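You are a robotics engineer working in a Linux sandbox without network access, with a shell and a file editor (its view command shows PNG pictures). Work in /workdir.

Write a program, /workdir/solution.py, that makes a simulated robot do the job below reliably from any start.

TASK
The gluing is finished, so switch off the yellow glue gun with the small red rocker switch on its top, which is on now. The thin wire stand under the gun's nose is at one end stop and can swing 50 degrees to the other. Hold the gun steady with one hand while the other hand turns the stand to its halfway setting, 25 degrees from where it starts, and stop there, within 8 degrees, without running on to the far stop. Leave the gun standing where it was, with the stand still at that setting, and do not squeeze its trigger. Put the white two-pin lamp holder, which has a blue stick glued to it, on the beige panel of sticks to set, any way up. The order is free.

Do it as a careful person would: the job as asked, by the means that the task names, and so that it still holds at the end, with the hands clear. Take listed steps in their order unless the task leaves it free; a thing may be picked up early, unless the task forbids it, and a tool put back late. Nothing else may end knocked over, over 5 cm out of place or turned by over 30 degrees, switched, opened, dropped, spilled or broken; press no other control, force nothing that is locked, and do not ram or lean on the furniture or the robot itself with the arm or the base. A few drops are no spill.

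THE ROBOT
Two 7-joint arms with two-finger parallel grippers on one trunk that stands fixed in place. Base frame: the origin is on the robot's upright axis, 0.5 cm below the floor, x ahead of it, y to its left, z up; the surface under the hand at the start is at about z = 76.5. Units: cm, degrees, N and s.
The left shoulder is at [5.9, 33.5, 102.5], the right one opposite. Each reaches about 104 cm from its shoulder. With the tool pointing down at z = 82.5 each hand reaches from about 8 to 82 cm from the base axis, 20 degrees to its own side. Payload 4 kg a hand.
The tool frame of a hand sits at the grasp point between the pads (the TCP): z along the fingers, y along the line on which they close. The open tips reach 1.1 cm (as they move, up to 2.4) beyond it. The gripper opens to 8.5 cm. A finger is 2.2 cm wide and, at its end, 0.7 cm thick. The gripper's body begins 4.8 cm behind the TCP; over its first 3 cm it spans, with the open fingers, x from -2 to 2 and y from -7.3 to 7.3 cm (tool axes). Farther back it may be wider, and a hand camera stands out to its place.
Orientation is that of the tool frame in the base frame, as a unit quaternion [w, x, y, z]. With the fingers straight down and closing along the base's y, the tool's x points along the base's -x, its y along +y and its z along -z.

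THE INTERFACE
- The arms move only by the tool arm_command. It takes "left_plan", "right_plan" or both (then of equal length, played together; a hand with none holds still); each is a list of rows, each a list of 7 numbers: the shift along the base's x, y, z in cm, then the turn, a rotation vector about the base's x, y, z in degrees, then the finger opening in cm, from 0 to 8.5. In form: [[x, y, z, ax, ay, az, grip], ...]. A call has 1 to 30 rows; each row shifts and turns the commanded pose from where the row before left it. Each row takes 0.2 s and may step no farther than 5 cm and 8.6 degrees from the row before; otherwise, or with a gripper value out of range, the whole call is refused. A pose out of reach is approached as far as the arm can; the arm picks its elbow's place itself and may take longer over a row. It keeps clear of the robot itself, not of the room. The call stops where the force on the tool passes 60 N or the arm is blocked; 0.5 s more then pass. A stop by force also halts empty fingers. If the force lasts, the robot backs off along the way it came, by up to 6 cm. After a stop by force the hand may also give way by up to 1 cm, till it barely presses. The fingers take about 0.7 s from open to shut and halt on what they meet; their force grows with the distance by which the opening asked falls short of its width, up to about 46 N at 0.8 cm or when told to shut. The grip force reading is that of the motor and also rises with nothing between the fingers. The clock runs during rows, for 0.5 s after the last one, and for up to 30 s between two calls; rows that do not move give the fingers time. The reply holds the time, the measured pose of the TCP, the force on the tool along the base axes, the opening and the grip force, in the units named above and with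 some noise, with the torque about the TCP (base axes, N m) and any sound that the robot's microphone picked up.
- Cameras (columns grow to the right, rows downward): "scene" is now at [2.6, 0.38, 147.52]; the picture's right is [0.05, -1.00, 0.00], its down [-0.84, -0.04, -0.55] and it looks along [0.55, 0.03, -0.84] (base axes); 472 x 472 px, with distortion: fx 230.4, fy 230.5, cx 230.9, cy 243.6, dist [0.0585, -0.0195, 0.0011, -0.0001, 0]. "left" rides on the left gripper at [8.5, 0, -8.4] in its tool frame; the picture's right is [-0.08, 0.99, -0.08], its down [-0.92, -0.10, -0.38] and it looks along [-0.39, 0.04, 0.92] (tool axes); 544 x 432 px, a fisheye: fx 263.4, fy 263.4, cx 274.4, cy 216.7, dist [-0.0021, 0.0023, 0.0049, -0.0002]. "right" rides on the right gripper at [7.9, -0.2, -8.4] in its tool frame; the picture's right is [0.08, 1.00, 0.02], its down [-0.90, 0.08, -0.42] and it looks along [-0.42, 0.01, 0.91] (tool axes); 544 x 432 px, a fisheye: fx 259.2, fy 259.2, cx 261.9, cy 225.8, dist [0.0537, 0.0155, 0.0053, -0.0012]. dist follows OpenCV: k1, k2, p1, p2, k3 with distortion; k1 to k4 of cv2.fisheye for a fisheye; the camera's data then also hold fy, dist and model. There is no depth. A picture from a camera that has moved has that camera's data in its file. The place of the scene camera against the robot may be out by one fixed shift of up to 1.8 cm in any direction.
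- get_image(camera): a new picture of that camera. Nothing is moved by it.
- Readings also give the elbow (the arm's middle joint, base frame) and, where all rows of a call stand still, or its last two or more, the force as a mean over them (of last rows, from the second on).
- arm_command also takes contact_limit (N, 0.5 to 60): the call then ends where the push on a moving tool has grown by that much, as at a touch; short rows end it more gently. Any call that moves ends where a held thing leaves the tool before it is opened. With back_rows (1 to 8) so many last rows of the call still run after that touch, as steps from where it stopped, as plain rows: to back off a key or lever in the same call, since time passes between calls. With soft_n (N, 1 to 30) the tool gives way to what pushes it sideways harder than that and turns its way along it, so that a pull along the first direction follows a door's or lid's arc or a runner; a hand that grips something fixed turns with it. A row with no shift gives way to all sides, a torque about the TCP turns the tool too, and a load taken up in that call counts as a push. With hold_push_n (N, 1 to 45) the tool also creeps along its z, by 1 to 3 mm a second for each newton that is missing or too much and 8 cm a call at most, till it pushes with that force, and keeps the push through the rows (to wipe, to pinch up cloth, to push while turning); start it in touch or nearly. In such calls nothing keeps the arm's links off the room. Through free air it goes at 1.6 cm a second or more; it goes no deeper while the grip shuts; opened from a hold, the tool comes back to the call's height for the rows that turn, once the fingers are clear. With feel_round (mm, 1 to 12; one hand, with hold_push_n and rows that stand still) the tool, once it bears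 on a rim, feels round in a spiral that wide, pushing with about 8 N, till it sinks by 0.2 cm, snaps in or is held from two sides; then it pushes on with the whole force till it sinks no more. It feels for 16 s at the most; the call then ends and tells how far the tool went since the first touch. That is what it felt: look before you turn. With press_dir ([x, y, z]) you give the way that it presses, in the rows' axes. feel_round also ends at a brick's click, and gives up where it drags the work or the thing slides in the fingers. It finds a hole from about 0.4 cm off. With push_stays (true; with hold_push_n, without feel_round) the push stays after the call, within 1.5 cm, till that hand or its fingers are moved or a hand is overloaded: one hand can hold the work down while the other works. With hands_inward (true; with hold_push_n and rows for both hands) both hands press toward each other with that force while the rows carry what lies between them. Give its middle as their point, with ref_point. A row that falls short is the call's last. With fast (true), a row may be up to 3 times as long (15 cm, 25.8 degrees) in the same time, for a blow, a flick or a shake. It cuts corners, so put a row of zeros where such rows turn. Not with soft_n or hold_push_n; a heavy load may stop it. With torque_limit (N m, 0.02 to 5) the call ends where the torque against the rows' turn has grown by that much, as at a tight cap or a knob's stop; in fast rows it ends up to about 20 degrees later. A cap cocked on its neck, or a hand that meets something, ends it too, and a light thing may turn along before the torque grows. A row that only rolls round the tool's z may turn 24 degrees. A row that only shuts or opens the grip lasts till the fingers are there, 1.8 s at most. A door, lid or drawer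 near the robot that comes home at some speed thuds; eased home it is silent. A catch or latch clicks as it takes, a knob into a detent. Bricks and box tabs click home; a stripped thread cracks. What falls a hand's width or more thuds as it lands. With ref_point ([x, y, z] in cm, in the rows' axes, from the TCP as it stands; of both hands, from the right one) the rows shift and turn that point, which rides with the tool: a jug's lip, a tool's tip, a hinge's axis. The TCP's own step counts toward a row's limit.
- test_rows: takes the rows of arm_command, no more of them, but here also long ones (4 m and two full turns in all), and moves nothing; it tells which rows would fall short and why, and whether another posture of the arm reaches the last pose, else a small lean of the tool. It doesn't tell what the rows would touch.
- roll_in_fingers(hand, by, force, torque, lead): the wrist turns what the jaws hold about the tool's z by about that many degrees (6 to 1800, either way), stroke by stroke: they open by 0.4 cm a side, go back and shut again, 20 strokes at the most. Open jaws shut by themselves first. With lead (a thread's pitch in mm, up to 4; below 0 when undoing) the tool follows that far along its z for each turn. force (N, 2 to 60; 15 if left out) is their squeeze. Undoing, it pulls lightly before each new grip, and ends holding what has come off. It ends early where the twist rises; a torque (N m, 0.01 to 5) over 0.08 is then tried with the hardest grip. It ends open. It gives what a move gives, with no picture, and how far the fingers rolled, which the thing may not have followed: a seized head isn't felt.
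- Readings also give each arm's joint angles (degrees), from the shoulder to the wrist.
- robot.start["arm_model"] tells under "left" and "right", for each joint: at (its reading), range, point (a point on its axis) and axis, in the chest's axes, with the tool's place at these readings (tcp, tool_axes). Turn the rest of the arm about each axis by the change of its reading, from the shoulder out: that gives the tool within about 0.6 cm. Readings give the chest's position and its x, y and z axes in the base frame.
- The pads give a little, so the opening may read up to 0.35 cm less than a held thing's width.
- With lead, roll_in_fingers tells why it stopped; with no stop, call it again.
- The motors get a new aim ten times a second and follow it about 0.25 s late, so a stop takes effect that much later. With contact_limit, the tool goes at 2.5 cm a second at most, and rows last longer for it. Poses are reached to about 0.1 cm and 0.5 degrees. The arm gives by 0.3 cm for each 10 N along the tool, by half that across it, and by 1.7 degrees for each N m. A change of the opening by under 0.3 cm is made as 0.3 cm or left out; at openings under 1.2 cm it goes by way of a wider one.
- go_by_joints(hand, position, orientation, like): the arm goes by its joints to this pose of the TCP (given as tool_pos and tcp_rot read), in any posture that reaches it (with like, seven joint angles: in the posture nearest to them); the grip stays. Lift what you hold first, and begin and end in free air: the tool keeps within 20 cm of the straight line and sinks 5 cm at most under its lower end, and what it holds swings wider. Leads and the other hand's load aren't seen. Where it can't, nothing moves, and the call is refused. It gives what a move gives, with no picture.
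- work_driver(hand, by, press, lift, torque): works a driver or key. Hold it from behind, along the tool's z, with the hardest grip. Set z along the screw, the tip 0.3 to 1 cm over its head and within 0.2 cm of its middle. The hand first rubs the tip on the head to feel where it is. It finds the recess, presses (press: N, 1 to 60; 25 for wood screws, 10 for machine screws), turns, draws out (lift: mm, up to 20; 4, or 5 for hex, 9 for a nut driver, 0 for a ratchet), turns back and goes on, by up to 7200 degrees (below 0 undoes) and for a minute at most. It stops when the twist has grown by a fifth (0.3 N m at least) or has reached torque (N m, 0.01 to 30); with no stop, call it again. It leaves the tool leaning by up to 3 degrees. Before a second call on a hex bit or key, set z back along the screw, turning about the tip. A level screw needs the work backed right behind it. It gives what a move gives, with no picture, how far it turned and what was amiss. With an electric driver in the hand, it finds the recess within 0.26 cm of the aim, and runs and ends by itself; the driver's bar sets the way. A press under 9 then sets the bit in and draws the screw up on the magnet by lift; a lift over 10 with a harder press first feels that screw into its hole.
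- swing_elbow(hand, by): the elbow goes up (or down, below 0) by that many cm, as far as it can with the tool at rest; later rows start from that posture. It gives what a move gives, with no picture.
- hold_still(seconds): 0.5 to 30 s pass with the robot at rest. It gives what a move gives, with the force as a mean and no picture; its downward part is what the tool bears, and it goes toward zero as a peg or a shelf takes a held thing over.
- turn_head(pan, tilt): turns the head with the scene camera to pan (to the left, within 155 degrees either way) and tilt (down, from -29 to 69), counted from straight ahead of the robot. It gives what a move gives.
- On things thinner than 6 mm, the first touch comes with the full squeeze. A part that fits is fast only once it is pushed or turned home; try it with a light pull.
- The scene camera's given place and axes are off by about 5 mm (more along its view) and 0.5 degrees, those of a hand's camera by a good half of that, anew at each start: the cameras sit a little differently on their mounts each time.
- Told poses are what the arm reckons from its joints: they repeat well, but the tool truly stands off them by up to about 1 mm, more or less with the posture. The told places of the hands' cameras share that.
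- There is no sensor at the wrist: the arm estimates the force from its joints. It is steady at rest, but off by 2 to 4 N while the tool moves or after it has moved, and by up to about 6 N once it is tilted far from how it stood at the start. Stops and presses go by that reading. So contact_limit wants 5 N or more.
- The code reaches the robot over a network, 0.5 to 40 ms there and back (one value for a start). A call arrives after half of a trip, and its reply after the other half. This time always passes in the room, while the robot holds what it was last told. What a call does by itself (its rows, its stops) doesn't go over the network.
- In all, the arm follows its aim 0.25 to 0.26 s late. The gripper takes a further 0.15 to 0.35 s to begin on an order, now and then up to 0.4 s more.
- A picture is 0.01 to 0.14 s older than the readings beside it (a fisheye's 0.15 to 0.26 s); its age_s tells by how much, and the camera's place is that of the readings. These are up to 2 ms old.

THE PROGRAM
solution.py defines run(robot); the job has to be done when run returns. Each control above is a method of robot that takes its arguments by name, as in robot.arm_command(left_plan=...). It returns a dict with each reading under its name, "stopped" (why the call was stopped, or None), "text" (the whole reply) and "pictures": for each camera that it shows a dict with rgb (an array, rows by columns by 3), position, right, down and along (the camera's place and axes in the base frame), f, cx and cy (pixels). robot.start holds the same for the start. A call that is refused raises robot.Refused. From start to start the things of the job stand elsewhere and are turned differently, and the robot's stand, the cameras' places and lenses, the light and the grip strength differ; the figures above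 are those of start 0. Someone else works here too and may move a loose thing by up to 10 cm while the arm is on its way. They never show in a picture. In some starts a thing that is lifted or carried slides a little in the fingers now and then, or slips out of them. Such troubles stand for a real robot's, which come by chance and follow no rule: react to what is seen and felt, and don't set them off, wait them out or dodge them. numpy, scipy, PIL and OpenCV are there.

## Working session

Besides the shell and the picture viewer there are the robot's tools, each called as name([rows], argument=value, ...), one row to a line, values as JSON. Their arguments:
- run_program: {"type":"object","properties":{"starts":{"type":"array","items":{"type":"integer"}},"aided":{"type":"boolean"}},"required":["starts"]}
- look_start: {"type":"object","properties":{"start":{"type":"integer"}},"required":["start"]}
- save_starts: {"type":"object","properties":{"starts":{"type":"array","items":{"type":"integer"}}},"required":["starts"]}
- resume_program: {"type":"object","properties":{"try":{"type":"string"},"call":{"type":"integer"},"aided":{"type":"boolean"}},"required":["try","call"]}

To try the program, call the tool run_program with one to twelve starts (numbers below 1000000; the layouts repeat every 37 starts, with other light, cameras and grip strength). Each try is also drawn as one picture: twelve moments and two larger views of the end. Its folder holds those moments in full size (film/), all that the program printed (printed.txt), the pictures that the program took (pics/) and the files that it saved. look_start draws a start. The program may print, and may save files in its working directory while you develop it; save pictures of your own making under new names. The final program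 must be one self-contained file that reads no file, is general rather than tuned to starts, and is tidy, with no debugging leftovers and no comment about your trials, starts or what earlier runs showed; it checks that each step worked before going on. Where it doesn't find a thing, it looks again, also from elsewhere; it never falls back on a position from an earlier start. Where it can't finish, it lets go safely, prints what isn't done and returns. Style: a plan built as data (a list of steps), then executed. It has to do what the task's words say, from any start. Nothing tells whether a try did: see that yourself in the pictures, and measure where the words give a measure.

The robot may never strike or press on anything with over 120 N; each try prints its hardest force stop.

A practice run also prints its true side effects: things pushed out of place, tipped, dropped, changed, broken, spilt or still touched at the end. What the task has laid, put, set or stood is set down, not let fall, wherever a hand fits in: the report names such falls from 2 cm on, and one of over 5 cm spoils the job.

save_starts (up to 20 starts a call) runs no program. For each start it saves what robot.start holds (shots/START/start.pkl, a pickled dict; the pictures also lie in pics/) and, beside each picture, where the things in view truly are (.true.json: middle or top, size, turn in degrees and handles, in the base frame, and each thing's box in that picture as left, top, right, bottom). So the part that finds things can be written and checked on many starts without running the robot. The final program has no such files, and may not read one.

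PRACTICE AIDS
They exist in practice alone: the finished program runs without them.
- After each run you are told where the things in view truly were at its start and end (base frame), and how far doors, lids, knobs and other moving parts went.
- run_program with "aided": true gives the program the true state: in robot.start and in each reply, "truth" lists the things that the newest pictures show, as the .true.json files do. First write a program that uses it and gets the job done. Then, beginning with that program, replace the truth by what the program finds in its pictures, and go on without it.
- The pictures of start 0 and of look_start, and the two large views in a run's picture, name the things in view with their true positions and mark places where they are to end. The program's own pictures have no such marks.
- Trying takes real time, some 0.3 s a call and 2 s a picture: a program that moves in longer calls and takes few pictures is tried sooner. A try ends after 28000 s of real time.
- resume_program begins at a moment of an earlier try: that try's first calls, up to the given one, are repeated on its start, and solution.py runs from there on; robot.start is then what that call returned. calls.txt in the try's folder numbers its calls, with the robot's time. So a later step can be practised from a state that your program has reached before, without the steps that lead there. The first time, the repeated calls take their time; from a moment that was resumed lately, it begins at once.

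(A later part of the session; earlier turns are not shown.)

```bash
cd /workdir/dev && wc -l src/*.py && cat src/10_geometry.py src/20_shapes.py src/30_pictures.py
```

```text
  114 src/10_geometry.py
   84 src/20_shapes.py
  180 src/30_pictures.py
   93 src/40_table.py
  178 src/50_things.py
   19 src/55_stand.py
   91 src/60_arms.py
  149 src/70_bench.py
  382 src/80_steps.py
   68 src/90_plan.py
 1358 total
"""Switch off a glue gun, set its wire stand halfway, and put a lamp holder on a panel of sticks.

The right hand holds the gun by its handle while the left presses the rocker and turns the stand.
Everything is found with the hand cameras. Units: cm, degrees, N.
"""
import heapq
from contextlib import suppress
from dataclasses import dataclass
from functools import cached_property
from itertools import dropwhile, product
from typing import Callable

import cv2
import numpy as np
from scipy import ndimage
from scipy.optimize import least_squares
from scipy.spatial.distance import cdist
from scipy.spatial.transform import Rotation

HANDS = ("left", "right")


class Trouble(Exception):
    """A step cannot go on as it is."""


class NoWay(Trouble):
    """A hand cannot get somewhere; it has met nothing."""


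# ---------------------------------------------------------------------------------------- geometry

X, Y, Z = np.eye(3)


def unit(vector):
    vector = np.asarray(vector, float)
    return vector / np.linalg.norm(vector, axis=-1, keepdims=True)


def length(vector):
    return np.linalg.norm(vector, axis=-1)


def turn(degrees):
    """The rotation matrix of a rotation vector in degrees."""
    return Rotation.from_rotvec(np.radians(degrees)).as_matrix()


def turn_between(start, end):
    """The rotation vector, in degrees, that leads from one set of axes to another."""
    return np.degrees(Rotation.from_matrix(end @ start.T).as_rotvec())


def axes_along(z, x_hint):
    z = unit(z)
    x = unit(x_hint - z * np.dot(x_hint, z))
    return np.column_stack([x, np.cross(z, x), z])


def slanted(heading, tilt):
    """The downward direction, tilted toward a heading."""
    return turn(Z * heading) @ turn(-Y * tilt) @ -Z


def lattice(*ranges):
    return np.stack(np.meshgrid(*ranges, indexing="ij"), -1)


def slopes(function, nudges):
    """The derivatives of a function, by steps of the given sizes."""
    def derivatives(values):
        here = function(values)
        return np.column_stack([(function(values + nudge) - here) / nudge.sum() for nudge in np.diag(nudges)])
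    return derivatives


class Pose:
    def __init__(self, place=(0, 0, 0), axes=np.eye(3)):
        self.place = np.array(place, float)
        self.axes = np.array(axes, float)

    def __call__(self, points):
        return np.asarray(points, float) @ self.axes.T + self.place

    def __matmul__(self, other):
        return Pose(self(other.place), self.axes @ other.axes)

    def inverse(self):
        return Pose(-self.place @ self.axes, self.axes.T)

    def shifted(self, shift):
        return Pose(self.place + shift, self.axes)

    def backed(self, distance):
        return self.shifted(-distance * self.axes[:, 2])

    def turned(self, degrees, about):
        return Pose(about + turn(degrees) @ (self.place - about), turn(degrees) @ self.axes)

    def toward(self, other, share):
        return Pose(self.place + share * (other.place - self.place),
                    turn(share * turn_between(self.axes, other.axes)) @ self.axes)

    def gap(self, other):
        """Distance and angle to another pose."""
        return length(other.place - self.place), length(turn_between(self.axes, other.axes))

    def carry(self, balls):
        """Balls (rows of x, y, z, radius) moved from this frame to the outer one."""
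        balls = np.asarray(balls, float)
        return np.column_stack([self(balls[:, :3]), balls[:, 3]])


# ------------------------------------------------------------------------------------------ shapes
# A ball is (x, y, z, radius). A part is the convex hull of some balls.

NO_BALLS = np.zeros((0, 4))


def string_of_balls(start, end, count):
    return np.linspace(start, end, count)


def mirrored(balls, axis=1):
    balls = np.array(balls, float)
    return np.vstack([balls, balls * np.where(np.arange(4) == axis, -1, 1)])


def gaps(places, radii, balls):
    """How far balls at some places are from the nearest of other balls."""
    apart = cdist(places.reshape(-1, 3), balls[:, :3]) - balls[:, 3]
    return apart.min(1, initial=99).reshape(places.shape[:-1]) - radii


def miss_distance(parts, eyes, rays):
    """By how far each ray misses the nearest part; below zero where it passes through."""
    first = unit(np.cross(rays, [0.8, 0.59, 0.1]))
    across = np.stack([first, np.cross(rays, first)], 1)
    angles = np.linspace(0, 2 * np.pi, 24, endpoint=False)
    misses = []
    for balls in parts:
        flat = across @ (eyes[..., None] - balls[:, :3].T)
        tried = np.tile(angles, (len(rays), 1))
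        for span in (0.2, 0.05, 0.012, 0):
            clear = (np.stack([np.cos(tried), np.sin(tried)], -1) @ flat - balls[:, 3]).min(2)
            tried = np.take_along_axis(tried, clear.argmax(1)[:, None], 1) + np.linspace(-span, span, 7)
        misses.append(clear.max(1))
    return np.min(misses, axis=0)


# The gripper, in the tool's frame. The pads' outline: start, end, outward direction, number of points.
PAD_OUTLINE = [((-1.11, 0, -2.4), (-1.11, 0, -0.6), -X, 10),
               ((-0.6, 0, 1.09), (0.6, 0, 1.09), Z, 10),
               ((0.95, 0.12, 0.93), (0.95, 0.55, 0.93), X + Z, 8),
               ((1.1, 0.635, 0.1), (1.1, 0.635, 0.6), Y, 5)]
PAD_THICKNESS = 0.635
FULLY_OPEN = 8.5
WRIST_TO_TCP = 30.95
WRIST_REACH = (28, 72.7)
SHOULDERS = {"left": np.array([5.9, 33.5, 102.5]), "right": np.array([5.6, -33.4, 102.5])}


def tip_reach(opening):
    """How far the fingertips reach beyond the TCP."""
    return np.sqrt(5.75 ** 2 - (opening / 2 - 0.55) ** 2) - 3.3


def gripper_balls(opening):
    side, tip = opening / 2, tip_reach(opening)
    swing = np.radians(46) * (1 - opening / FULLY_OPEN)
    knuckle = (0.3, 3.06 + 3.15 * np.cos(swing) + 0.41 * np.sin(swing),
               -8.35 + 3.15 * np.sin(swing) - 0.41 * np.cos(swing), 0.8)
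    pad = string_of_balls((0.7, side + 0.32, tip - 0.4, 0.45), (0.6, side + 0.45, tip - 3.4, 0.65), 5)
    back = string_of_balls((0, side + 0.6, tip - 1.2, 0.55), (0.3, side + 2.55, tip - 5.1, 0.75), 5)
    outer_link = string_of_balls(back[-1], knuckle, 5)
    inner_link = string_of_balls((1.1, side + 0.77, tip - 4.45, 0.85), (1.1, 1.32, -7.75, 0.9), 5)
    palm = [(0.9, 0.7, -6.4, 1.5), (1.3, 2, -8.8, 2.3)]
    return mirrored(mirrored(np.vstack([pad, back, outer_link, inner_link, palm]), 0))


def hand_balls(opening):
    wrist = string_of_balls((0, 0, -11, 4), (0, 0, -WRIST_TO_TCP, 4.7), 8)
    camera = string_of_balls((4.5, 0, -12, 2.2), (8.2, 0, -8.6, 2.6), 3)
    return np.vstack([gripper_balls(opening), wrist, camera, mirrored([(5, 2.3, -17, 2.5)])])


def swept(balls, route):
    """The places of balls all along a route of poses: places by balls by 3."""
    places = [route[0](balls[:, :3])[None]]
    for start, end in zip(route, route[1:]):
        distance, angle = start.gap(end)
        shares = np.linspace(0, 1, 2 + int(distance / 1.5 + angle / 8))[1:, None]
        turned = balls[:, :3] @ start.axes.T @ turn(-shares * turn_between(start.axes, end.axes))
        places.append(turned + (start.place + shares * (end.place - start.place))[:, None])
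    return np.concatenate(places)


# ---------------------------------------------------------------------------------------- pictures

def ramp(value, low, high):
    return np.clip((value - low) / (high - low), 0, 1)


def disc(radius):
    return cv2.getStructuringElement(cv2.MORPH_ELLIPSE, (2 * radius + 1,) * 2)


def sample(layer, pixels, outside=0.0):
    return ndimage.map_coordinates(layer, [pixels[..., 1], pixels[..., 0]], order=1, cval=outside)


class View:
    """A picture of a hand's fisheye camera, with how the hands stood at that time."""

    def __init__(self, picture, hand, tool, opening, other_hand):
        self.rgb = np.asarray(picture["rgb"], np.float32)
        self.place = np.array(picture["position"], float)
        self.axes = np.column_stack([picture[name] for name in ("right", "down", "along")])
        self.told_mount = tool.inverse() @ Pose(self.place, self.axes)
        self.focus = np.array([picture["f"], picture["fy"]])
        self.middle = np.array([picture["cx"], picture["cy"]])
        self.lens = np.r_[np.asarray(picture["dist"])[::-1], 1]
        self.hand = hand
        self.tool = tool
        self.opening = opening
        self.other_hand = other_hand

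    def correct(self, fault):
        """Takes in how the camera truly sits against its told place, as a pose in the tool's frame."""
        camera = self.tool @ fault @ self.told_mount
        self.place, self.axes = camera.place, camera.axes
        return self

    def project(self, points):
        local = (np.asarray(points) - self.place) @ self.axes
        aside = np.maximum(length(local[..., :2]), 1e-9)
        angle = np.minimum(np.arctan2(aside, local[..., 2]), 1.5)
        spread = angle * np.polyval(self.lens, angle ** 2) / aside
        return local[..., :2] * spread[..., None] * self.focus + self.middle

    def rays(self, pixels):
        flat = (np.asarray(pixels, float) - self.middle) / self.focus
        angle = bent = np.maximum(length(flat), 1e-9)[..., None]
        for _ in range(10):
            angle = bent / np.polyval(self.lens, angle ** 2)
        return np.concatenate([flat / bent * np.sin(angle), np.cos(angle)], -1) @ self.axes.T

    def on_level(self, pixels, height):
        rays = self.rays(pixels)
        return self.place + rays * ((height - self.place[2]) / rays[..., 2:])

    @cached_property
    def colour(self):
        """The picture scaled so that the bare table is (1, 1, 1)."""
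        smooth = cv2.GaussianBlur(self.rgb, (0, 0), 0.7)
        pixels = smooth[::4, ::4].reshape(-1, 3)
        pale = pixels[(pixels.min(1) > 0.7 * pixels.max(1)) & (pixels.max(1) < 248)]
        low, high = np.percentile(pale.sum(1), [55, 90])
        colour = smooth / np.median(pale[(pale.sum(1) >= low) & (pale.sum(1) <= high)], axis=0)
        glare = smooth.min(2) > 240
        colour[glare] = colour[glare].mean(1, keepdims=True)
        return colour

    @cached_property
    def brightness(self):
        return self.colour.mean(2)

    def ratio(self, upper, lower):
        return (self.colour[..., "rgb".index(upper)] + 0.02) / (self.colour[..., "rgb".index(lower)] + 0.02)

    @cached_property
    def yellow(self):
        return np.minimum(ramp(self.ratio("b", "g"), 0.8, 0.44), ramp(self.ratio("g", "r"), 0.38, 0.66))

    @cached_property
    def red(self):
        return np.minimum(ramp(self.ratio("g", "r"), 0.7, 0.42), ramp(self.ratio("b", "r"), 0.85, 0.55))

    def darkness(self, radius):
        """How much darker narrow things are than what is round them, in red, green and blue."""
        colour = self.colour + 0.01
        return cv2.split(1 - colour / cv2.morphologyEx(colour, cv2.MORPH_CLOSE, disc(radius)))

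    @cached_property
    def blue(self):
        """Dark blue sticks, also when seen on edge."""
        dark = self.darkness(13)
        red, green, blue = (cv2.GaussianBlur(each * ramp(dark[1], 0.25, 0.6), (0, 0), 2) + 0.01 for each in dark)
        hue = np.minimum(ramp(blue / green, 1.01, 0.97), ramp(red / green, 1.12, 1.04))
        return np.minimum(hue, ramp(dark[1], 0.2, 0.6))

    @cached_property
    def brown(self):
        return np.minimum(ramp(self.ratio("b", "r"), 0.94, 0.76), ramp(self.ratio("b", "g"), 0.4, 0.55))

    @cached_property
    def brass(self):
        return np.minimum(ramp(self.ratio("b", "r"), 0.97, 0.85), ramp(self.darkness(5)[1], 0.1, 0.35))

    @cached_property
    def beige(self):
        return np.minimum(self.brown, ramp(self.colour[..., 1], 0.35, 0.55))

    @cached_property
    def white(self):
        return np.minimum(ramp(self.brightness, 0.25, 0.45), ramp(self.colour.min(2) / (self.colour.max(2) + 0.01), 0.7, 0.82))

    @cached_property
    def wire(self):
        """Thin lines of any colour."""
        ground = cv2.medianBlur(self.rgb.astype(np.uint8), 15).astype(np.float32)
        contrast = length(cv2.GaussianBlur(self.rgb, (0, 0), 0.7) - ground) / (length(ground) + 20)
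        return cv2.GaussianBlur(ramp(contrast, 0.04, 0.2), (0, 0), 1.2)

    def hidden_by(self, balls):
        mask = np.zeros(self.rgb.shape[:2], np.uint8)
        balls = balls[unit(balls[:, :3] - self.place) @ self.axes[:, 2] > 0.2]
        for pixel, ball in zip(self.project(balls[:, :3]), balls):
            radius = self.focus[0] * np.arcsin(min(1, 1.15 * ball[3] / length(ball[:3] - self.place)))
            cv2.circle(mask, tuple(int(value) for value in pixel), int(radius), 1, -1)
        return mask

    @cached_property
    def usable(self):
        """Where the picture shows the room, not the hands or the rim of the lens."""
        hands = self.hidden_by(np.vstack([self.tool.carry(gripper_balls(self.opening)), self.other_hand]))
        hands |= cv2.dilate(hands, disc(14)) & (self.colour.max(2) < 0.3) & (self.ratio("b", "g") < 1.25)
        rim = cv2.morphologyEx((self.rgb.max(2) < 12).astype(np.uint8), cv2.MORPH_OPEN, disc(4))
        return 1 - (cv2.dilate(hands, disc(3)) | cv2.dilate(rim, disc(8))).astype(np.float32)

    def outline(self, name):
        """The places, between pixels, where a colour layer crosses one half."""
        layer, found = getattr(self, name), []
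        for step in ((1, 0), (0, 1)):
            here, beyond = layer[:-1, :-1], layer[step[1]:, step[0]:][:len(layer) - 1, :layer.shape[1] - 1]
            crossing = (here > 0.5) != (beyond > 0.5)
            share = (0.5 - here[crossing]) / (beyond[crossing] - here[crossing])
            found.append(np.argwhere(crossing)[:, ::-1] + np.outer(share, step))
        found = np.vstack(found)
        return found[sample(self.usable, found) > 0.99]


def camera_offset(views):
    """Where the camera truly sits against its told place, from the outline of the open pads."""
    view = views[0].correct(Pose())
    points, along, outward = [], [], []
    for side, (start, end, out, count) in product((-1, 1), PAD_OUTLINE):
        mirror = np.array([1, side, 1])
        points += list((np.linspace(start, end, count) + Y * view.opening / 2) * mirror)
        along += [np.subtract(end, start) * mirror] * count
        outward += [out * mirror] * count
    points = np.array(points)

    def pixels(offset):
        return view.project(view.tool(points - offset))

    normals = unit((pixels(-0.01 * np.array(along)) - pixels(0))[:, ::-1] * [-1, 1])
    normals *= np.sign(np.sum((pixels(-0.01 * np.array(outward)) - pixels(0)) * normals, 1))[:, None]
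    grey = np.median([each.brightness for each in views], axis=0) + 0.03
    offsets = lattice(*[np.arange(-1.1, 1.11, 0.1)] * 3).reshape(-1, 1, 3)
    tried = pixels(offsets)
    contrast = sample(grey, tried + 2 * normals, 1) / sample(grey, tried - 2 * normals, 1)
    best = np.clip(np.log(contrast), 0, 1).mean(1).argmax()
    across = np.linspace(-3.95, 3.95, 80)
    profiles = sample(grey, tried[best][:, None] + across[:, None] * normals[:, None], 1)
    dark, light = profiles[:, :8].mean(1, keepdims=True), profiles[:, -8:].mean(1, keepdims=True)
    sharp = (light > 1.6 * dark)[:, 0]
    if sharp.mean() < 0.5:
        raise Trouble("the fingers do not stand out in the pictures")
    edges = tried[best] + normals * (4 - 8 * ramp(profiles, dark, light + 1e-6).mean(1, keepdims=True))

    def misfit(offset):
        return np.r_[np.sum((pixels(offset) - edges) * normals, 1)[sharp] / 0.4, offset / 0.25]

    return least_squares(misfit, offsets[best, 0], loss="soft_l1").x
```

```bash
cd /workdir/dev && cat src/40_table.py src/50_things.py src/55_stand.py
```

```text
# -------------------------------------------------------------------- the table and what stands on it

WORK_AREA = ((18, 100), (-52, 52))
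TALLEST = 24


def floor_plan(area, step, height):
    return lattice(np.arange(*area[0], step), np.arange(*area[1], step), [height])[:, :, 0]


def laid_flat(view, points):
    """The view's colours at a sheet of points; not a number where it does not show them."""
    pixels = view.project(points).astype(np.float32)
    colours = cv2.remap(view.colour, pixels, None, cv2.INTER_LINEAR)
    colours[cv2.remap(view.usable, pixels, None, cv2.INTER_LINEAR) < 0.99] = np.nan
    return np.ma.masked_invalid(colours)


def rough_table_height(views):
    """The height at which the flat things on the table fall together in all views."""
    def disagreement(height):
        points = floor_plan(((35, 90), (-40, 40)), 0.4, height)
        sheets = np.ma.stack([laid_flat(view, points)[..., 0] for view in views])
        return abs(sheets - sheets.mean(0)).mean()

    return min(np.arange(73.5, 79.6, 0.5), key=disagreement)


def calibrate(views):
    """The table's height and the fault of each camera's mount. The views are corrected by it."""
    offsets = {hand: Pose(camera_offset([view for view in views if view.hand == hand])) for hand in HANDS}

    def correct_all(values):
        faults = {hand: Pose(axes=turn(angles)) @ offsets[hand] for hand, angles in zip(HANDS, (values[:3], values[3:6]))}
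        for view in views:
            view.correct(faults[view.hand])
        return faults

    correct_all(np.zeros(7))
    points = floor_plan(((30, 100), (-55, 55)), 0.25, rough_table_height(views))
    sheets = np.ma.stack([laid_flat(view, points)[..., 0] for view in views])
    usual = np.ma.median(sheets, axis=0).filled(1)
    agreeing = ndimage.uniform_filter(abs(sheets - usual).filled(1), (0, 13, 13)) < 0.15
    edges = ndimage.maximum_filter(ndimage.gaussian_gradient_magnitude(usual, 1) > 0.1, 9) & (agreeing.sum(0) >= 4)
    points, agreeing = points[edges], agreeing[:, edges]
    layers = [cv2.GaussianBlur(view.colour[..., 0], (0, 0), 1) for view in views]

    def misfit(values):
        correct_all(values)
        seen = np.array([sample(layer, view.project(points + Z * values[6])) for view, layer in zip(views, layers)])
        return np.r_[(seen - np.average(seen, 0, agreeing))[agreeing], 0.1 * values]

    values = least_squares(misfit, np.zeros(7), slopes(misfit, [0.03] * 7), loss="cauchy", f_scale=0.1, max_nfev=15).x
    return points[0, 2] + values[6], correct_all(values)


def hidden_table(views, points):
    """For each view, where on the table it shows something else than the other views do."""
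    sheets = np.ma.stack([laid_flat(view, points) for view in views])
    usual = np.ma.median(sheets, axis=0).filled(1).astype(np.float32)
    usual[((sheets.min(3) > 0.75).sum(0) >= 2).filled(False) & (usual.min(2) < 0.5)] = 0.9
    lowest, highest = cv2.erode(usual, disc(2)), cv2.dilate(usual, disc(2))
    for sheet in sheets:
        known = ~sheet.mask[..., 0] & (sheets[..., 0].count(0) >= 3)
        sheet = np.where(known[..., None], sheet.data, usual)
        light = np.clip(128 * (sheet + 0.05) / (usual + 0.05), 1, 255).astype(np.uint8)
        sheet = sheet * 128 / cv2.medianBlur(light, 71)
        deep_shade = (sheet.max(2) < 0.22) & (sheet.max(2) > 2 * sheet.min(2))
        odd = ((np.maximum(lowest - sheet, sheet - highest).max(2) > 0.06) | deep_shade).astype(np.uint8)
        yield cv2.dilate(cv2.morphologyEx(odd, cv2.MORPH_CLOSE, disc(5)), disc(1)) * known, known


def obstacle_heights(views, table):
    """How high things stand over each square centimetre of the work area."""
    step = 0.33
    sheet = floor_plan(((26, 125), (-80, 80)), step, table)
    room = np.stack([floor_plan(WORK_AREA, 1, table + height) for height in range(1, TALLEST + 1)])
    blocked, seen = np.zeros((2, *room.shape[:-1]))
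    for view, (hidden, known) in zip(views, hidden_table(views, sheet)):
        behind = view.place + (room - view.place) * (table - view.place[2]) / (room[..., 2:] - view.place[2])
        cells = ((behind - sheet[0, 0]) / step)[..., 1::-1]
        blocked += sample(hidden.astype(np.float32), cells)
        seen += sample(known.astype(np.float32), cells)
    votes = blocked / (seen + 0.5) - 0.6
    return np.concatenate([np.zeros_like(votes[:1]), votes.cumsum(0)]).argmax(0)


def distance_to_obstacles(heights):
    """For each cubic centimetre over the work area, how far the nearest thing is that does not lie flat."""
    standing = np.where(heights > 2, heights, -1)
    return ndimage.distance_transform_edt(np.arange(TALLEST + 12) > standing[..., None])


# ------------------------------------------------------------------------------------ finding things

@dataclass(eq=False)
class Thing:
    name: str
    outlines: dict      # colour layer -> the parts that show in it
    marks: list         # (colour layer, weight, points); a weight below zero marks where the colour is not
    rests: list         # its poses on a table at height zero, but for the heading
    bulk: np.ndarray    # balls that fill it, for keeping clear
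    sure: float         # the likeness from which it counts as found
    slack: tuple = (1, 1, 0.15, 2, 2, 10)  # how far it may be off a pose at rest, in place and turn
    core: tuple = (0, 0, 0, 0)              # a ball that hides the marks behind it


def resting(balls, up):
    axes = axes_along(up, X).T
    return Pose(Z * np.max(balls[:, 3] - balls[:, :3] @ axes[2]), axes)


def all_round(*points):
    return np.vstack([np.array(points) @ turn(Z * angle) for angle in range(0, 360, 90)])


# The gun's frame: the origin is the stand's pivot, x runs toward the handle and z is up.
PIVOT_HEIGHT = 4.05
ROCKER = Pose((5.7, 0, 8.17), turn(-Y * 30))
GUN_BARREL = mirrored([(-2.8, 0.05, 1.11, 1.09), (-1.54, 0.11, 2.37, 1.23), (-0.04, 0.68, 0.58, 0.71),
                       (1.55, 0.13, 4.35, 1.35), (3.16, 0, 2.41, 1.29), (5.27, 0.06, 6.32, 1.39),
                       (9.78, 0.68, 9.02, 0.68), (10.79, 0.95, 7.28, 0.45)])
GUN_HANDLE = mirrored([(6.27, 0.1, 6.47, 1.08), (9.25, 0.84, 5.46, 0.46), (15.25, 0, -3.61, 0.73),
                       (16.36, 0.07, -1.98, 1.31)])
GUN_NOZZLE = np.array([(-3.7, 0, 0.35, 0.78), (-4.7, 0, -0.22, 0.4)])
GUN_ROCKER = ROCKER.carry(mirrored([(-0.68, 0.33, 0.2, 0.18), (0.62, 0.33, 0.15, 0.18)]))
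GUN = Thing(
    "glue gun",
    {"yellow": [GUN_BARREL, GUN_HANDLE], "red": [GUN_NOZZLE, GUN_ROCKER]},
    [("yellow", 0.5, np.linspace((-2, 0, 1.5), (10, 0, 8), 7)),
     ("yellow", 0.3, np.linspace((10.5, 0, 3.5), (15.5, 0, -2.5), 4)),
     ("red", 0.2, np.array([(-4.4, 0, 0), (5.6, 0, 8.35)]))],
    [Pose(Z * PIVOT_HEIGHT)],
    np.vstack([string_of_balls(*each) for each in (
        ((-5.2, 0, -0.6, 0.4), (-2.5, 0, 1.2, 1.3), 4), ((-1.5, 0, 2.3, 1.3), (9.5, 0, 8.3, 1.5), 10),
        ((0, 0, 1.2, 1.5), (10, 0, 7.2, 1.5), 9), ((9.5, 0, 4.5, 1.7), (16, 0, -2.5, 1.7), 8),
        ((11, 0, 8.8, 0.6), (14.5, 0, 10.7, 0.6), 5), ((6, 0, 2.3, 1), (9.2, 0, -1.1, 0.8), 4))]),
    sure=0.84)

# The holder's frame: the origin is the middle of its base, x runs along the stick and z along the pins.
HOLDER_BODY = np.array([(*turn(Z * angle) @ (radius, 0, height), 0.3) for angle in range(0, 360, 30)
                        for radius, height in ((1.35, 0.3), (1.35, 1.9), (1.1, 3.5))])
HOLDER_STICK = np.array([(x, 2.1 + side * y, 2.8, 0.1) for side in (-1, 1)
                         for x, y in ((5.5, 0.5), (-3.9, 0.5), (-4.2, 0.4), (-4.38, 0.15))])
HOLDER_PINS = [string_of_balls((0.8 * side, -0.2 * side, 4.1, 0.22), (0.8 * side, -0.2 * side, 5.28, 0.22), 2)
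               for side in (-1, 1)]
HOLDER_BALLS = np.vstack([HOLDER_BODY, HOLDER_STICK, *HOLDER_PINS])
STICK_BULK = np.vstack([string_of_balls((-4.3, y, 2.8, 0.3), (5.4, y, 2.8, 0.3), 14) for y in (1.8, 2.4)])
HOLDER = Thing(
    "lamp holder",
    {"blue": [HOLDER_STICK], "brass": HOLDER_PINS},
    [("blue", 0.4, np.array([(x, 2.1, 2.8) for x in (-4, -3.3, -2.6, 2.7, 3.5, 4.3, 5.1)])),
     ("brass", 0.35, np.array([(0.8, -0.2, 4.7), (-0.8, 0.2, 4.7)])),
     ("white", 0.25, np.array([(1, 0, 0.8), (-1, 0, 0.8), (0, -1, 0.8), (0, -1, 2.8)])),
     ("blue", -0.1, np.array([(-5.2, 2.1, 2.8), (6.3, 2.1, 2.8)])),
     ("brass", -0.25, np.array([(2.2, -0.5, 4.7), (-2.2, 0.5, 4.7), (0, -1.6, 4.7)]))],
    [resting(HOLDER_BALLS, up) for up in (Z, (0, -0.93, 0.36), (0, -0.72, -0.69),
                                          *(turn(Z * roll) @ Y for roll in range(-40, 36, 15)))],
    np.vstack([HOLDER_BODY, *HOLDER_PINS, STICK_BULK]),
    sure=0.77,
    slack=(1, 1, 0.3, 5, 5, 10),
    core=(0, 0, 2.3, 2))

# The panel's frame: the origin is the middle of its top.
PANEL_THICKNESS = 0.4
PANEL = Thing(
    "panel of sticks",
    {"beige": [mirrored(mirrored([(5, 5, -0.1, 0.1)]), 0)]},
    [("beige", 1, all_round((4.1, 0, 0), (4.1, 2.2, 0), (4.1, -2.2, 0), (4.1, 4.1, 0))),
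     ("beige", -1, all_round((6.7, -2, 0), (6.7, 2, 0)))],
    [Pose(Z * PANEL_THICKNESS)],
    NO_BALLS,
    sure=0.65,
    slack=(1, 1, 0.01, 0.1, 0.1, 10))


def behind(ball, points, eye):
    """Which of some points a ball hides from an eye; it hides none that lie inside it."""
    to_ball, to_eye = ball[:3] - points, unit(eye - points)
    return (length(np.cross(to_ball, to_eye)) < ball[3]) & (np.sum(to_ball * to_eye, -1) > 0) & (length(to_ball) > ball[3])


def evidence(views, layer, points, screens=NO_BALLS):
    """How much of a colour the views show at some points."""
    total, count = 0, 0.05
    for view in views:
        pixels = view.project(points)
        seen = sample(view.usable, pixels)
        for ball in screens:
            seen[behind(ball, points, view.place)] = 0
        total = total + seen * sample(cv2.dilate(getattr(view, layer), disc(2)), pixels)
        count = count + seen
    return total / np.maximum(count, min(len(views), 2))


def likely_poses(thing, views, area, table):
    """Tries every place and heading in an area, and gives the best two for each way of resting."""
    step, margin = 0.5, 36
    wider = [(low - margin * step, high + margin * step) for low, high in area]
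    places = floor_plan(wider, step, table)
    inner = places[margin:-margin, margin:-margin]
    sheets = {}

    def score(pose):
        total = np.zeros(inner.shape[:2])
        for layer, weight, points in thing.marks:
            for i, j, level in np.round(pose(points) / step).astype(int):
                if (layer, level) not in sheets:
                    sheets[layer, level] = evidence(views, layer, places + Z * level * step)
                total += weight / len(points) * sheets[layer, level][margin + i:i - margin, margin + j:j - margin]
        return total

    for rest in thing.rests:
        poses = [Pose(axes=turn(Z * heading)) @ rest for heading in range(0, 360, 6)]
        scores = np.array([score(pose) for pose in poses])
        for _ in range(2):
            k, i, j = np.unravel_index(scores.argmax(), scores.shape)
            yield poses[k].shifted(inner[i, j])
            scores[np.arange(k - 8, k + 9) % len(poses), max(i - 6, 0):i + 7, max(j - 6, 0):j + 7] = -1


def fit(thing, views, guess, slack=(0.5, 0.5, 0.5, 4, 4, 4)):
    """Moves a pose till the thing's outline lies on that in the views. Slack: how far it is likely to be off."""
    sights = {}
    for layer in thing.outlines:
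        found = [np.hstack(np.broadcast_arrays(view.place, view.rays(view.outline(layer)))) for view in views]
        sights[layer] = np.vstack(found)

    def posed(change):
        return guess @ Pose(change[:3] @ guess.axes, turn(change[3:] @ guess.axes))

    def misses(change, layer, lines):
        back = posed(change).inverse()
        return miss_distance(thing.outlines[layer], back(lines[:, :3]), lines[:, 3:] @ back.axes.T)

    def misfit(change):
        off = np.concatenate([misses(change, *each) for each in near.items()]) * 3 / gate
        return np.r_[np.sign(off) * np.sqrt(np.log1p(off ** 2)), 1.5 * change / slack]

    change = np.zeros(6)
    for gate in (1.2, 0.5, 0.3):
        sights = {layer: lines[abs(misses(change, layer, lines)) < 2.5] for layer, lines in sights.items()}
        near = {layer: lines[abs(misses(change, layer, lines)) < gate] for layer, lines in sights.items()}
        near = {layer: lines[::1 + len(lines) // 300] for layer, lines in near.items()}
        change = least_squares(misfit, change, slopes(misfit, [0.02] * 3 + [0.2] * 3), x_scale=slack, max_nfev=10).x
    return posed(change)


def likeness(thing, views, pose):
    """How well the views bear a pose out, up to 1."""
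    core = pose.carry([thing.core])
    return sum(weight * evidence(views, layer, pose(points), core).mean() for layer, weight, points in thing.marks)


def borne_out(thing, views, pose):
    """Whether a thing is at a pose, as far as the views can show it."""
    core = pose.carry([thing.core])
    in_sight = sum(max(weight, 0) * evidence(views, "usable", pose(points), core).mean()
                   for _, weight, points in thing.marks)
    return likeness(thing, views, pose) >= 0.7 * in_sight


def sightings(thing, views, area, table):
    """Where a thing may be in an area: (likeness, pose), the likeliest first."""
    found = []
    for guess in likely_poses(thing, views, area, table):
        pose = fit(thing, views, guess, thing.slack)
        off_rest = length(pose.axes[2] - guess.axes[2])
        found.append((likeness(thing, views, pose) - 0.2 * off_rest, pose))
    return sorted(found, key=lambda each: -each[0])


def stand_wire(angle):
    """Points along the stand's leg on the robot's side and along its foot bar, in the gun's frame."""
    foot = (-0.3, -3.45, -3.95)
    return np.vstack([np.linspace((0, -1.8, 0), foot, 40), np.linspace(foot, (-0.3, 0, -3.95), 35)]) @ turn(Y * angle)


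def stand_angle(view, gun):
    """The stand's angle from its upright stop, or None if the view does not show the wire."""
    angles = np.arange(-12, 60, 0.25)
    points = np.array([stand_wire(angle)[10::2] for angle in angles])
    eye = gun.inverse()(view.place)
    free = miss_distance([GUN_BARREL], eye, unit(points.reshape(-1, 3) - eye)).reshape(len(angles), -1) > 0.25
    pixels = view.project(gun(points))
    seen = free * sample(view.usable, pixels)
    scores = ndimage.gaussian_filter1d((seen * sample(view.wire, pixels)).sum(1) / (seen.sum(1) + 2), 2)
    return angles[scores.argmax()] if scores.max() > 0.25 else None
```

```bash
cd /workdir/dev && cat src/60_arms.py src/70_bench.py
```

```text
# ------------------------------------------------------------------------------------------ the arms

def row_between(start, end):
    return np.r_[end.place - start.place, turn_between(start.axes, end.axes)]


class Arms:
    """The robot's controls, in terms of poses."""

    def __init__(self, robot):
        self.robot = robot
        self.reading = robot.start
        self.opening = dict.fromkeys(HANDS, FULLY_OPEN)
        self.faults = dict.fromkeys(HANDS, Pose())

    def tool(self, hand):
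        axes = Rotation.from_quat(np.roll(self.reading[f"{hand}_tcp_rot"], -1)).as_matrix()
        return Pose(self.reading[f"{hand}_tool_pos"], axes)

    def width(self, hand):
        return self.reading[f"{hand}_gripper_width"]

    def other_hand(self, hand):
        other, = set(HANDS) - {hand}
        return self.tool(other).carry(hand_balls(self.width(other)))

    def play(self, hand, rows, **limits):
        """Plays rows of shifts and turns; tells whether they ran to their end."""
        rows = [[*map(float, row), float(self.opening[hand])] for row in rows]
        for first in range(0, len(rows), 30):
            self.reading = self.robot.arm_command(**{f"{hand}_plan": rows[first:first + 30]}, **limits)
            if self.reading["stopped"]:
                return False
        return True

    def rows_along(self, hand, route, step):
        rows = []
        for start, end in zip([self.tool(hand), *route], route):
            distance, angle = start.gap(end)
            count = 1 + int(max(distance / step, angle / min(8, 4 * step)))
            rows += [row_between(start, end) / count] * count
        return rows

    def reaches(self, hand, route):
        rows = [[*map(float, row_between(start, end)), FULLY_OPEN] for start, end in zip([self.tool(hand), *route], route)]
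        return "fall short" not in self.robot.test_rows(**{f"{hand}_plan": rows})["text"]

    def is_at(self, hand, pose):
        distance, angle = self.tool(hand).gap(pose)
        return distance < 0.6 and angle < 4

    def move(self, hand, *route, step=4):
        for left_to_go in (route, route[-1:]):
            if not self.play(hand, self.rows_along(hand, left_to_go, step)):
                raise Trouble(f"the {hand} hand was stopped: {self.reading['stopped']}")
            if self.is_at(hand, route[-1]):
                return
        raise Trouble(f"the {hand} hand fell short")

    def approach(self, hand, goal):
        """Closes in on a thing, ready to stop at a touch."""
        if self.touches(hand, goal, 8) and self.touches(hand, goal, 8) or not self.is_at(hand, goal):
            raise Trouble(f"the {hand} hand met something on its way")

    def touches(self, hand, goal, force, step=0.5):
        """Feels its way toward a pose; tells whether it met something."""
        return not self.play(hand, self.rows_along(hand, [goal], step), contact_limit=force)

    def grip(self, hand, opening):
        if opening != self.opening[hand]:
            self.opening[hand] = opening
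            self.play(hand, np.zeros((2, 6)))
        return self.width(hand)

    def loosen(self, hand, opening):
        """Opens shut fingers, by a crack first."""
        if self.opening[hand] < opening:
            self.grip(hand, min(opening, self.width(hand) + 0.6))
            self.grip(hand, opening)

    def take_posture(self, hand, pose, joints):
        orientation = np.roll(Rotation.from_matrix(pose.axes).as_quat(), 1)
        self.reading = self.robot.go_by_joints(hand=hand, position=pose.place.tolist(),
                                               orientation=orientation.tolist(), like=joints)

    def look(self, hand):
        self.reading = self.robot.hold_still(seconds=0.5)
        picture = self.robot.get_image(camera=hand)["pictures"][hand]
        return View(picture, hand, self.tool(hand), self.width(hand), self.other_hand(hand)).correct(self.faults[hand])


# ------------------------------------------------------------------------------ moving among the things

OVER_EVERYTHING = 31        # a height of the TCP that clears all that stands on the table
LOOKING = axes_along(slanted(-20, 35), X)
STANCES = [(-12, 11, 16), (-13, -8, 16), (-7, 1, 11)]


def in_reach(hand, pose):
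    return WRIST_REACH[0] < length(pose.backed(WRIST_TO_TCP).place - SHOULDERS[hand]) < WRIST_REACH[1]


def drawn_in(hand, pose):
    """The pose, brought level toward the shoulder as far as it is out of reach."""
    arm = pose.backed(WRIST_TO_TCP).place - SHOULDERS[hand]
    excess = length(arm[:2]) - np.sqrt(max(0, (WRIST_REACH[1] - 0.1) ** 2 - arm[2] ** 2))
    return pose.shifted(-max(0, excess) * unit(arm * [1, 1, 0]))


class Bench:
    """The arms, what is known of the table, and how far the work has come."""

    def __init__(self, robot):
        self.arms = Arms(robot)
        self.table = None
        self.heights = None
        self.distances = None
        self.overview = []
        self.poses = {}
        self.way_out = dict.fromkeys(HANDS, ())
        self.attempt = 0
        self.holder_in_hand = None
        self.holder_set_down = False
        self.holder_in_place = False
        self.gun_in_hand = None
        self.gun_upright = None
        self.stand = 0
        self.switched_off = False

    def pose_of(self, thing):
        if thing not in self.poses:
            raise Trouble(f"the {thing.name} is not to be seen")
        return self.poses[thing]

    def note(self, thing, pose):
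        """Keeps a thing's pose; from now on its own shape stands for it, not its blur in the map."""
        self.poses[thing] = pose
        shadow = pose.carry(thing.bulk) * [1, 1, 0, 1]
        top = np.max(pose(thing.bulk[:, :3])[:, 2] - self.table, initial=0)
        blur = gaps(floor_plan(WORK_AREA, 1, 0), 0, shadow) < 1.5 + 0.45 * top
        self.heights[blur & (self.heights < 1.5 * top + 3)] = 0
        self.distances = distance_to_obstacles(self.heights)

    def crowding(self, hand, route, opening, load=NO_BALLS):
        """For the places along a route: 0 with ample room, 1 or more where the hand would touch something."""
        balls = np.vstack([hand_balls(opening), load])
        places, radii = swept(balls, route), balls[:, 3]
        wrists = swept(np.array([(0, 0, -WRIST_TO_TCP, 0)]), route)
        forearm = wrists + np.array([[7], [14], [21]]) * (unit(SHOULDERS[hand] - wrists) + 0.15 * Z)
        places, radii = np.hstack([places, forearm]), np.r_[radii, [4.5] * 3]
        corner = (WORK_AREA[0][0], WORK_AREA[1][0], self.table)
        mapped = ndimage.map_coordinates(self.distances, np.moveaxis(places - corner, -1, 0), order=1, cval=99)
        known = np.vstack([NO_BALLS, *(pose.carry(thing.bulk) for thing, pose in self.poses.items())])
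        shares = [(mapped - radii) / 3,
                  (gaps(places, radii, self.arms.other_hand(hand)[::2]) - 1.5) / 3,
                  gaps(places, radii, known) / (0.4 + 0.5 * radii),
                  (places[..., 2] - radii - self.table) / 0.5]
        return np.maximum(0, 1 - np.min(shares, axis=(0, 2))) ** 2

    def choose(self, hand, options, opening, load=NO_BALLS):
        """The best of some options (dislike, route): in reach, with room, and liked."""
        options = [option for option in options if all(in_reach(hand, pose) for pose in option[1][1:])]
        allowed = max(1, 1.1 * self.crowding(hand, [self.arms.tool(hand)], opening, load).max())
        queue = [(dislike, False, number) for number, (dislike, _) in enumerate(options)]
        heapq.heapify(queue)
        while queue:
            dislike, weighed, number = heapq.heappop(queue)
            route = options[number][1]
            if not weighed:
                crowding = self.crowding(hand, route, opening, load)
                if crowding.max() < allowed:
                    heapq.heappush(queue, (dislike + 10 * (crowding.max() + crowding.mean()), True, number))
            elif self.arms.reaches(hand, route):
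                return route
        raise NoWay(f"the {hand} hand has no free way within its reach")

    def travel(self, hand, goal):
        """Goes to a pose, over whatever is in between."""
        start = self.arms.tool(hand)

        def raised(pose, height):
            return drawn_in(hand, pose.shifted(Z * max(0, self.table + height - pose.place[2])))

        options = [(0, [start, goal])] + [(height / 40, [start, raised(start, height), raised(goal, height), goal])
                                          for height in (14, 20, 25, OVER_EVERYTHING)]
        self.arms.move(hand, *self.choose(hand, options, self.arms.opening[hand])[1:])

    def withdraw(self, hand):
        route, self.way_out[hand] = self.way_out[hand], ()
        if route:
            self.arms.move(hand, *route, step=1.5)

    def look_at(self, target, stances=STANCES):
        """Views of a place by the left hand's camera; from higher up near the shoulder, where the arm is cramped."""
        steeper = np.interp(length((target - SHOULDERS["left"])[:2]), (48, 66), (35, 0))
        views = []
        for stance in stances:
            poses = [(length(shift) / 8, Pose(target + stance + shift, LOOKING).turned(Y * steeper, target))
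                     for shift in product(range(-24, 13, 3), (-5, 0, 5), range(0, 19, 3))]
            pose, = self.choose("left", [(dislike, [pose]) for dislike, pose in poses if in_reach("left", pose)],
                                self.arms.opening["left"])
            self.travel("left", pose)
            views.append(self.arms.look("left"))
        return views

    def seen_near(self, thing, views, place, sure=None):
        """Looks for a thing round a place and notes it; tells whether it is there."""
        score, pose = sightings(thing, views, [(middle - 13, middle + 13) for middle in place[:2]], self.table)[0]
        found = score >= (sure or thing.sure)
        if found:
            self.note(thing, pose)
        return found

    def seen_closely(self, thing, guess):
        """Goes to look at where a thing is thought to be, and follows it if it is off to one side."""
        for _ in range(3):
            close = self.look_at(guess(thing.bulk[:, :3].mean(0)))
            if not any(self.seen_near(thing, views, guess.place) for views in (close, close + self.overview)):
                return False
            if length(self.poses[thing].place - guess.place) < 4:
                break
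            guess = self.poses[thing]
        return True

    def find(self, thing):
        """Looks closely at the likeliest places in the overview, one after the other."""
        tried = []
        for _, guess in sightings(thing, self.overview, WORK_AREA, self.table):
            if len(tried) < 3 and all(length(guess.place - place) > 9 for place in tried):
                tried.append(guess.place)
                with suppress(NoWay):
                    if self.seen_closely(thing, guess):
                        return
        raise Trouble(f"the {thing.name} is not to be seen")

    def confirm(self, thing, *views):
        if not borne_out(thing, views, self.poses[thing]):
            raise Trouble(f"the {thing.name} is no longer where it was")
```

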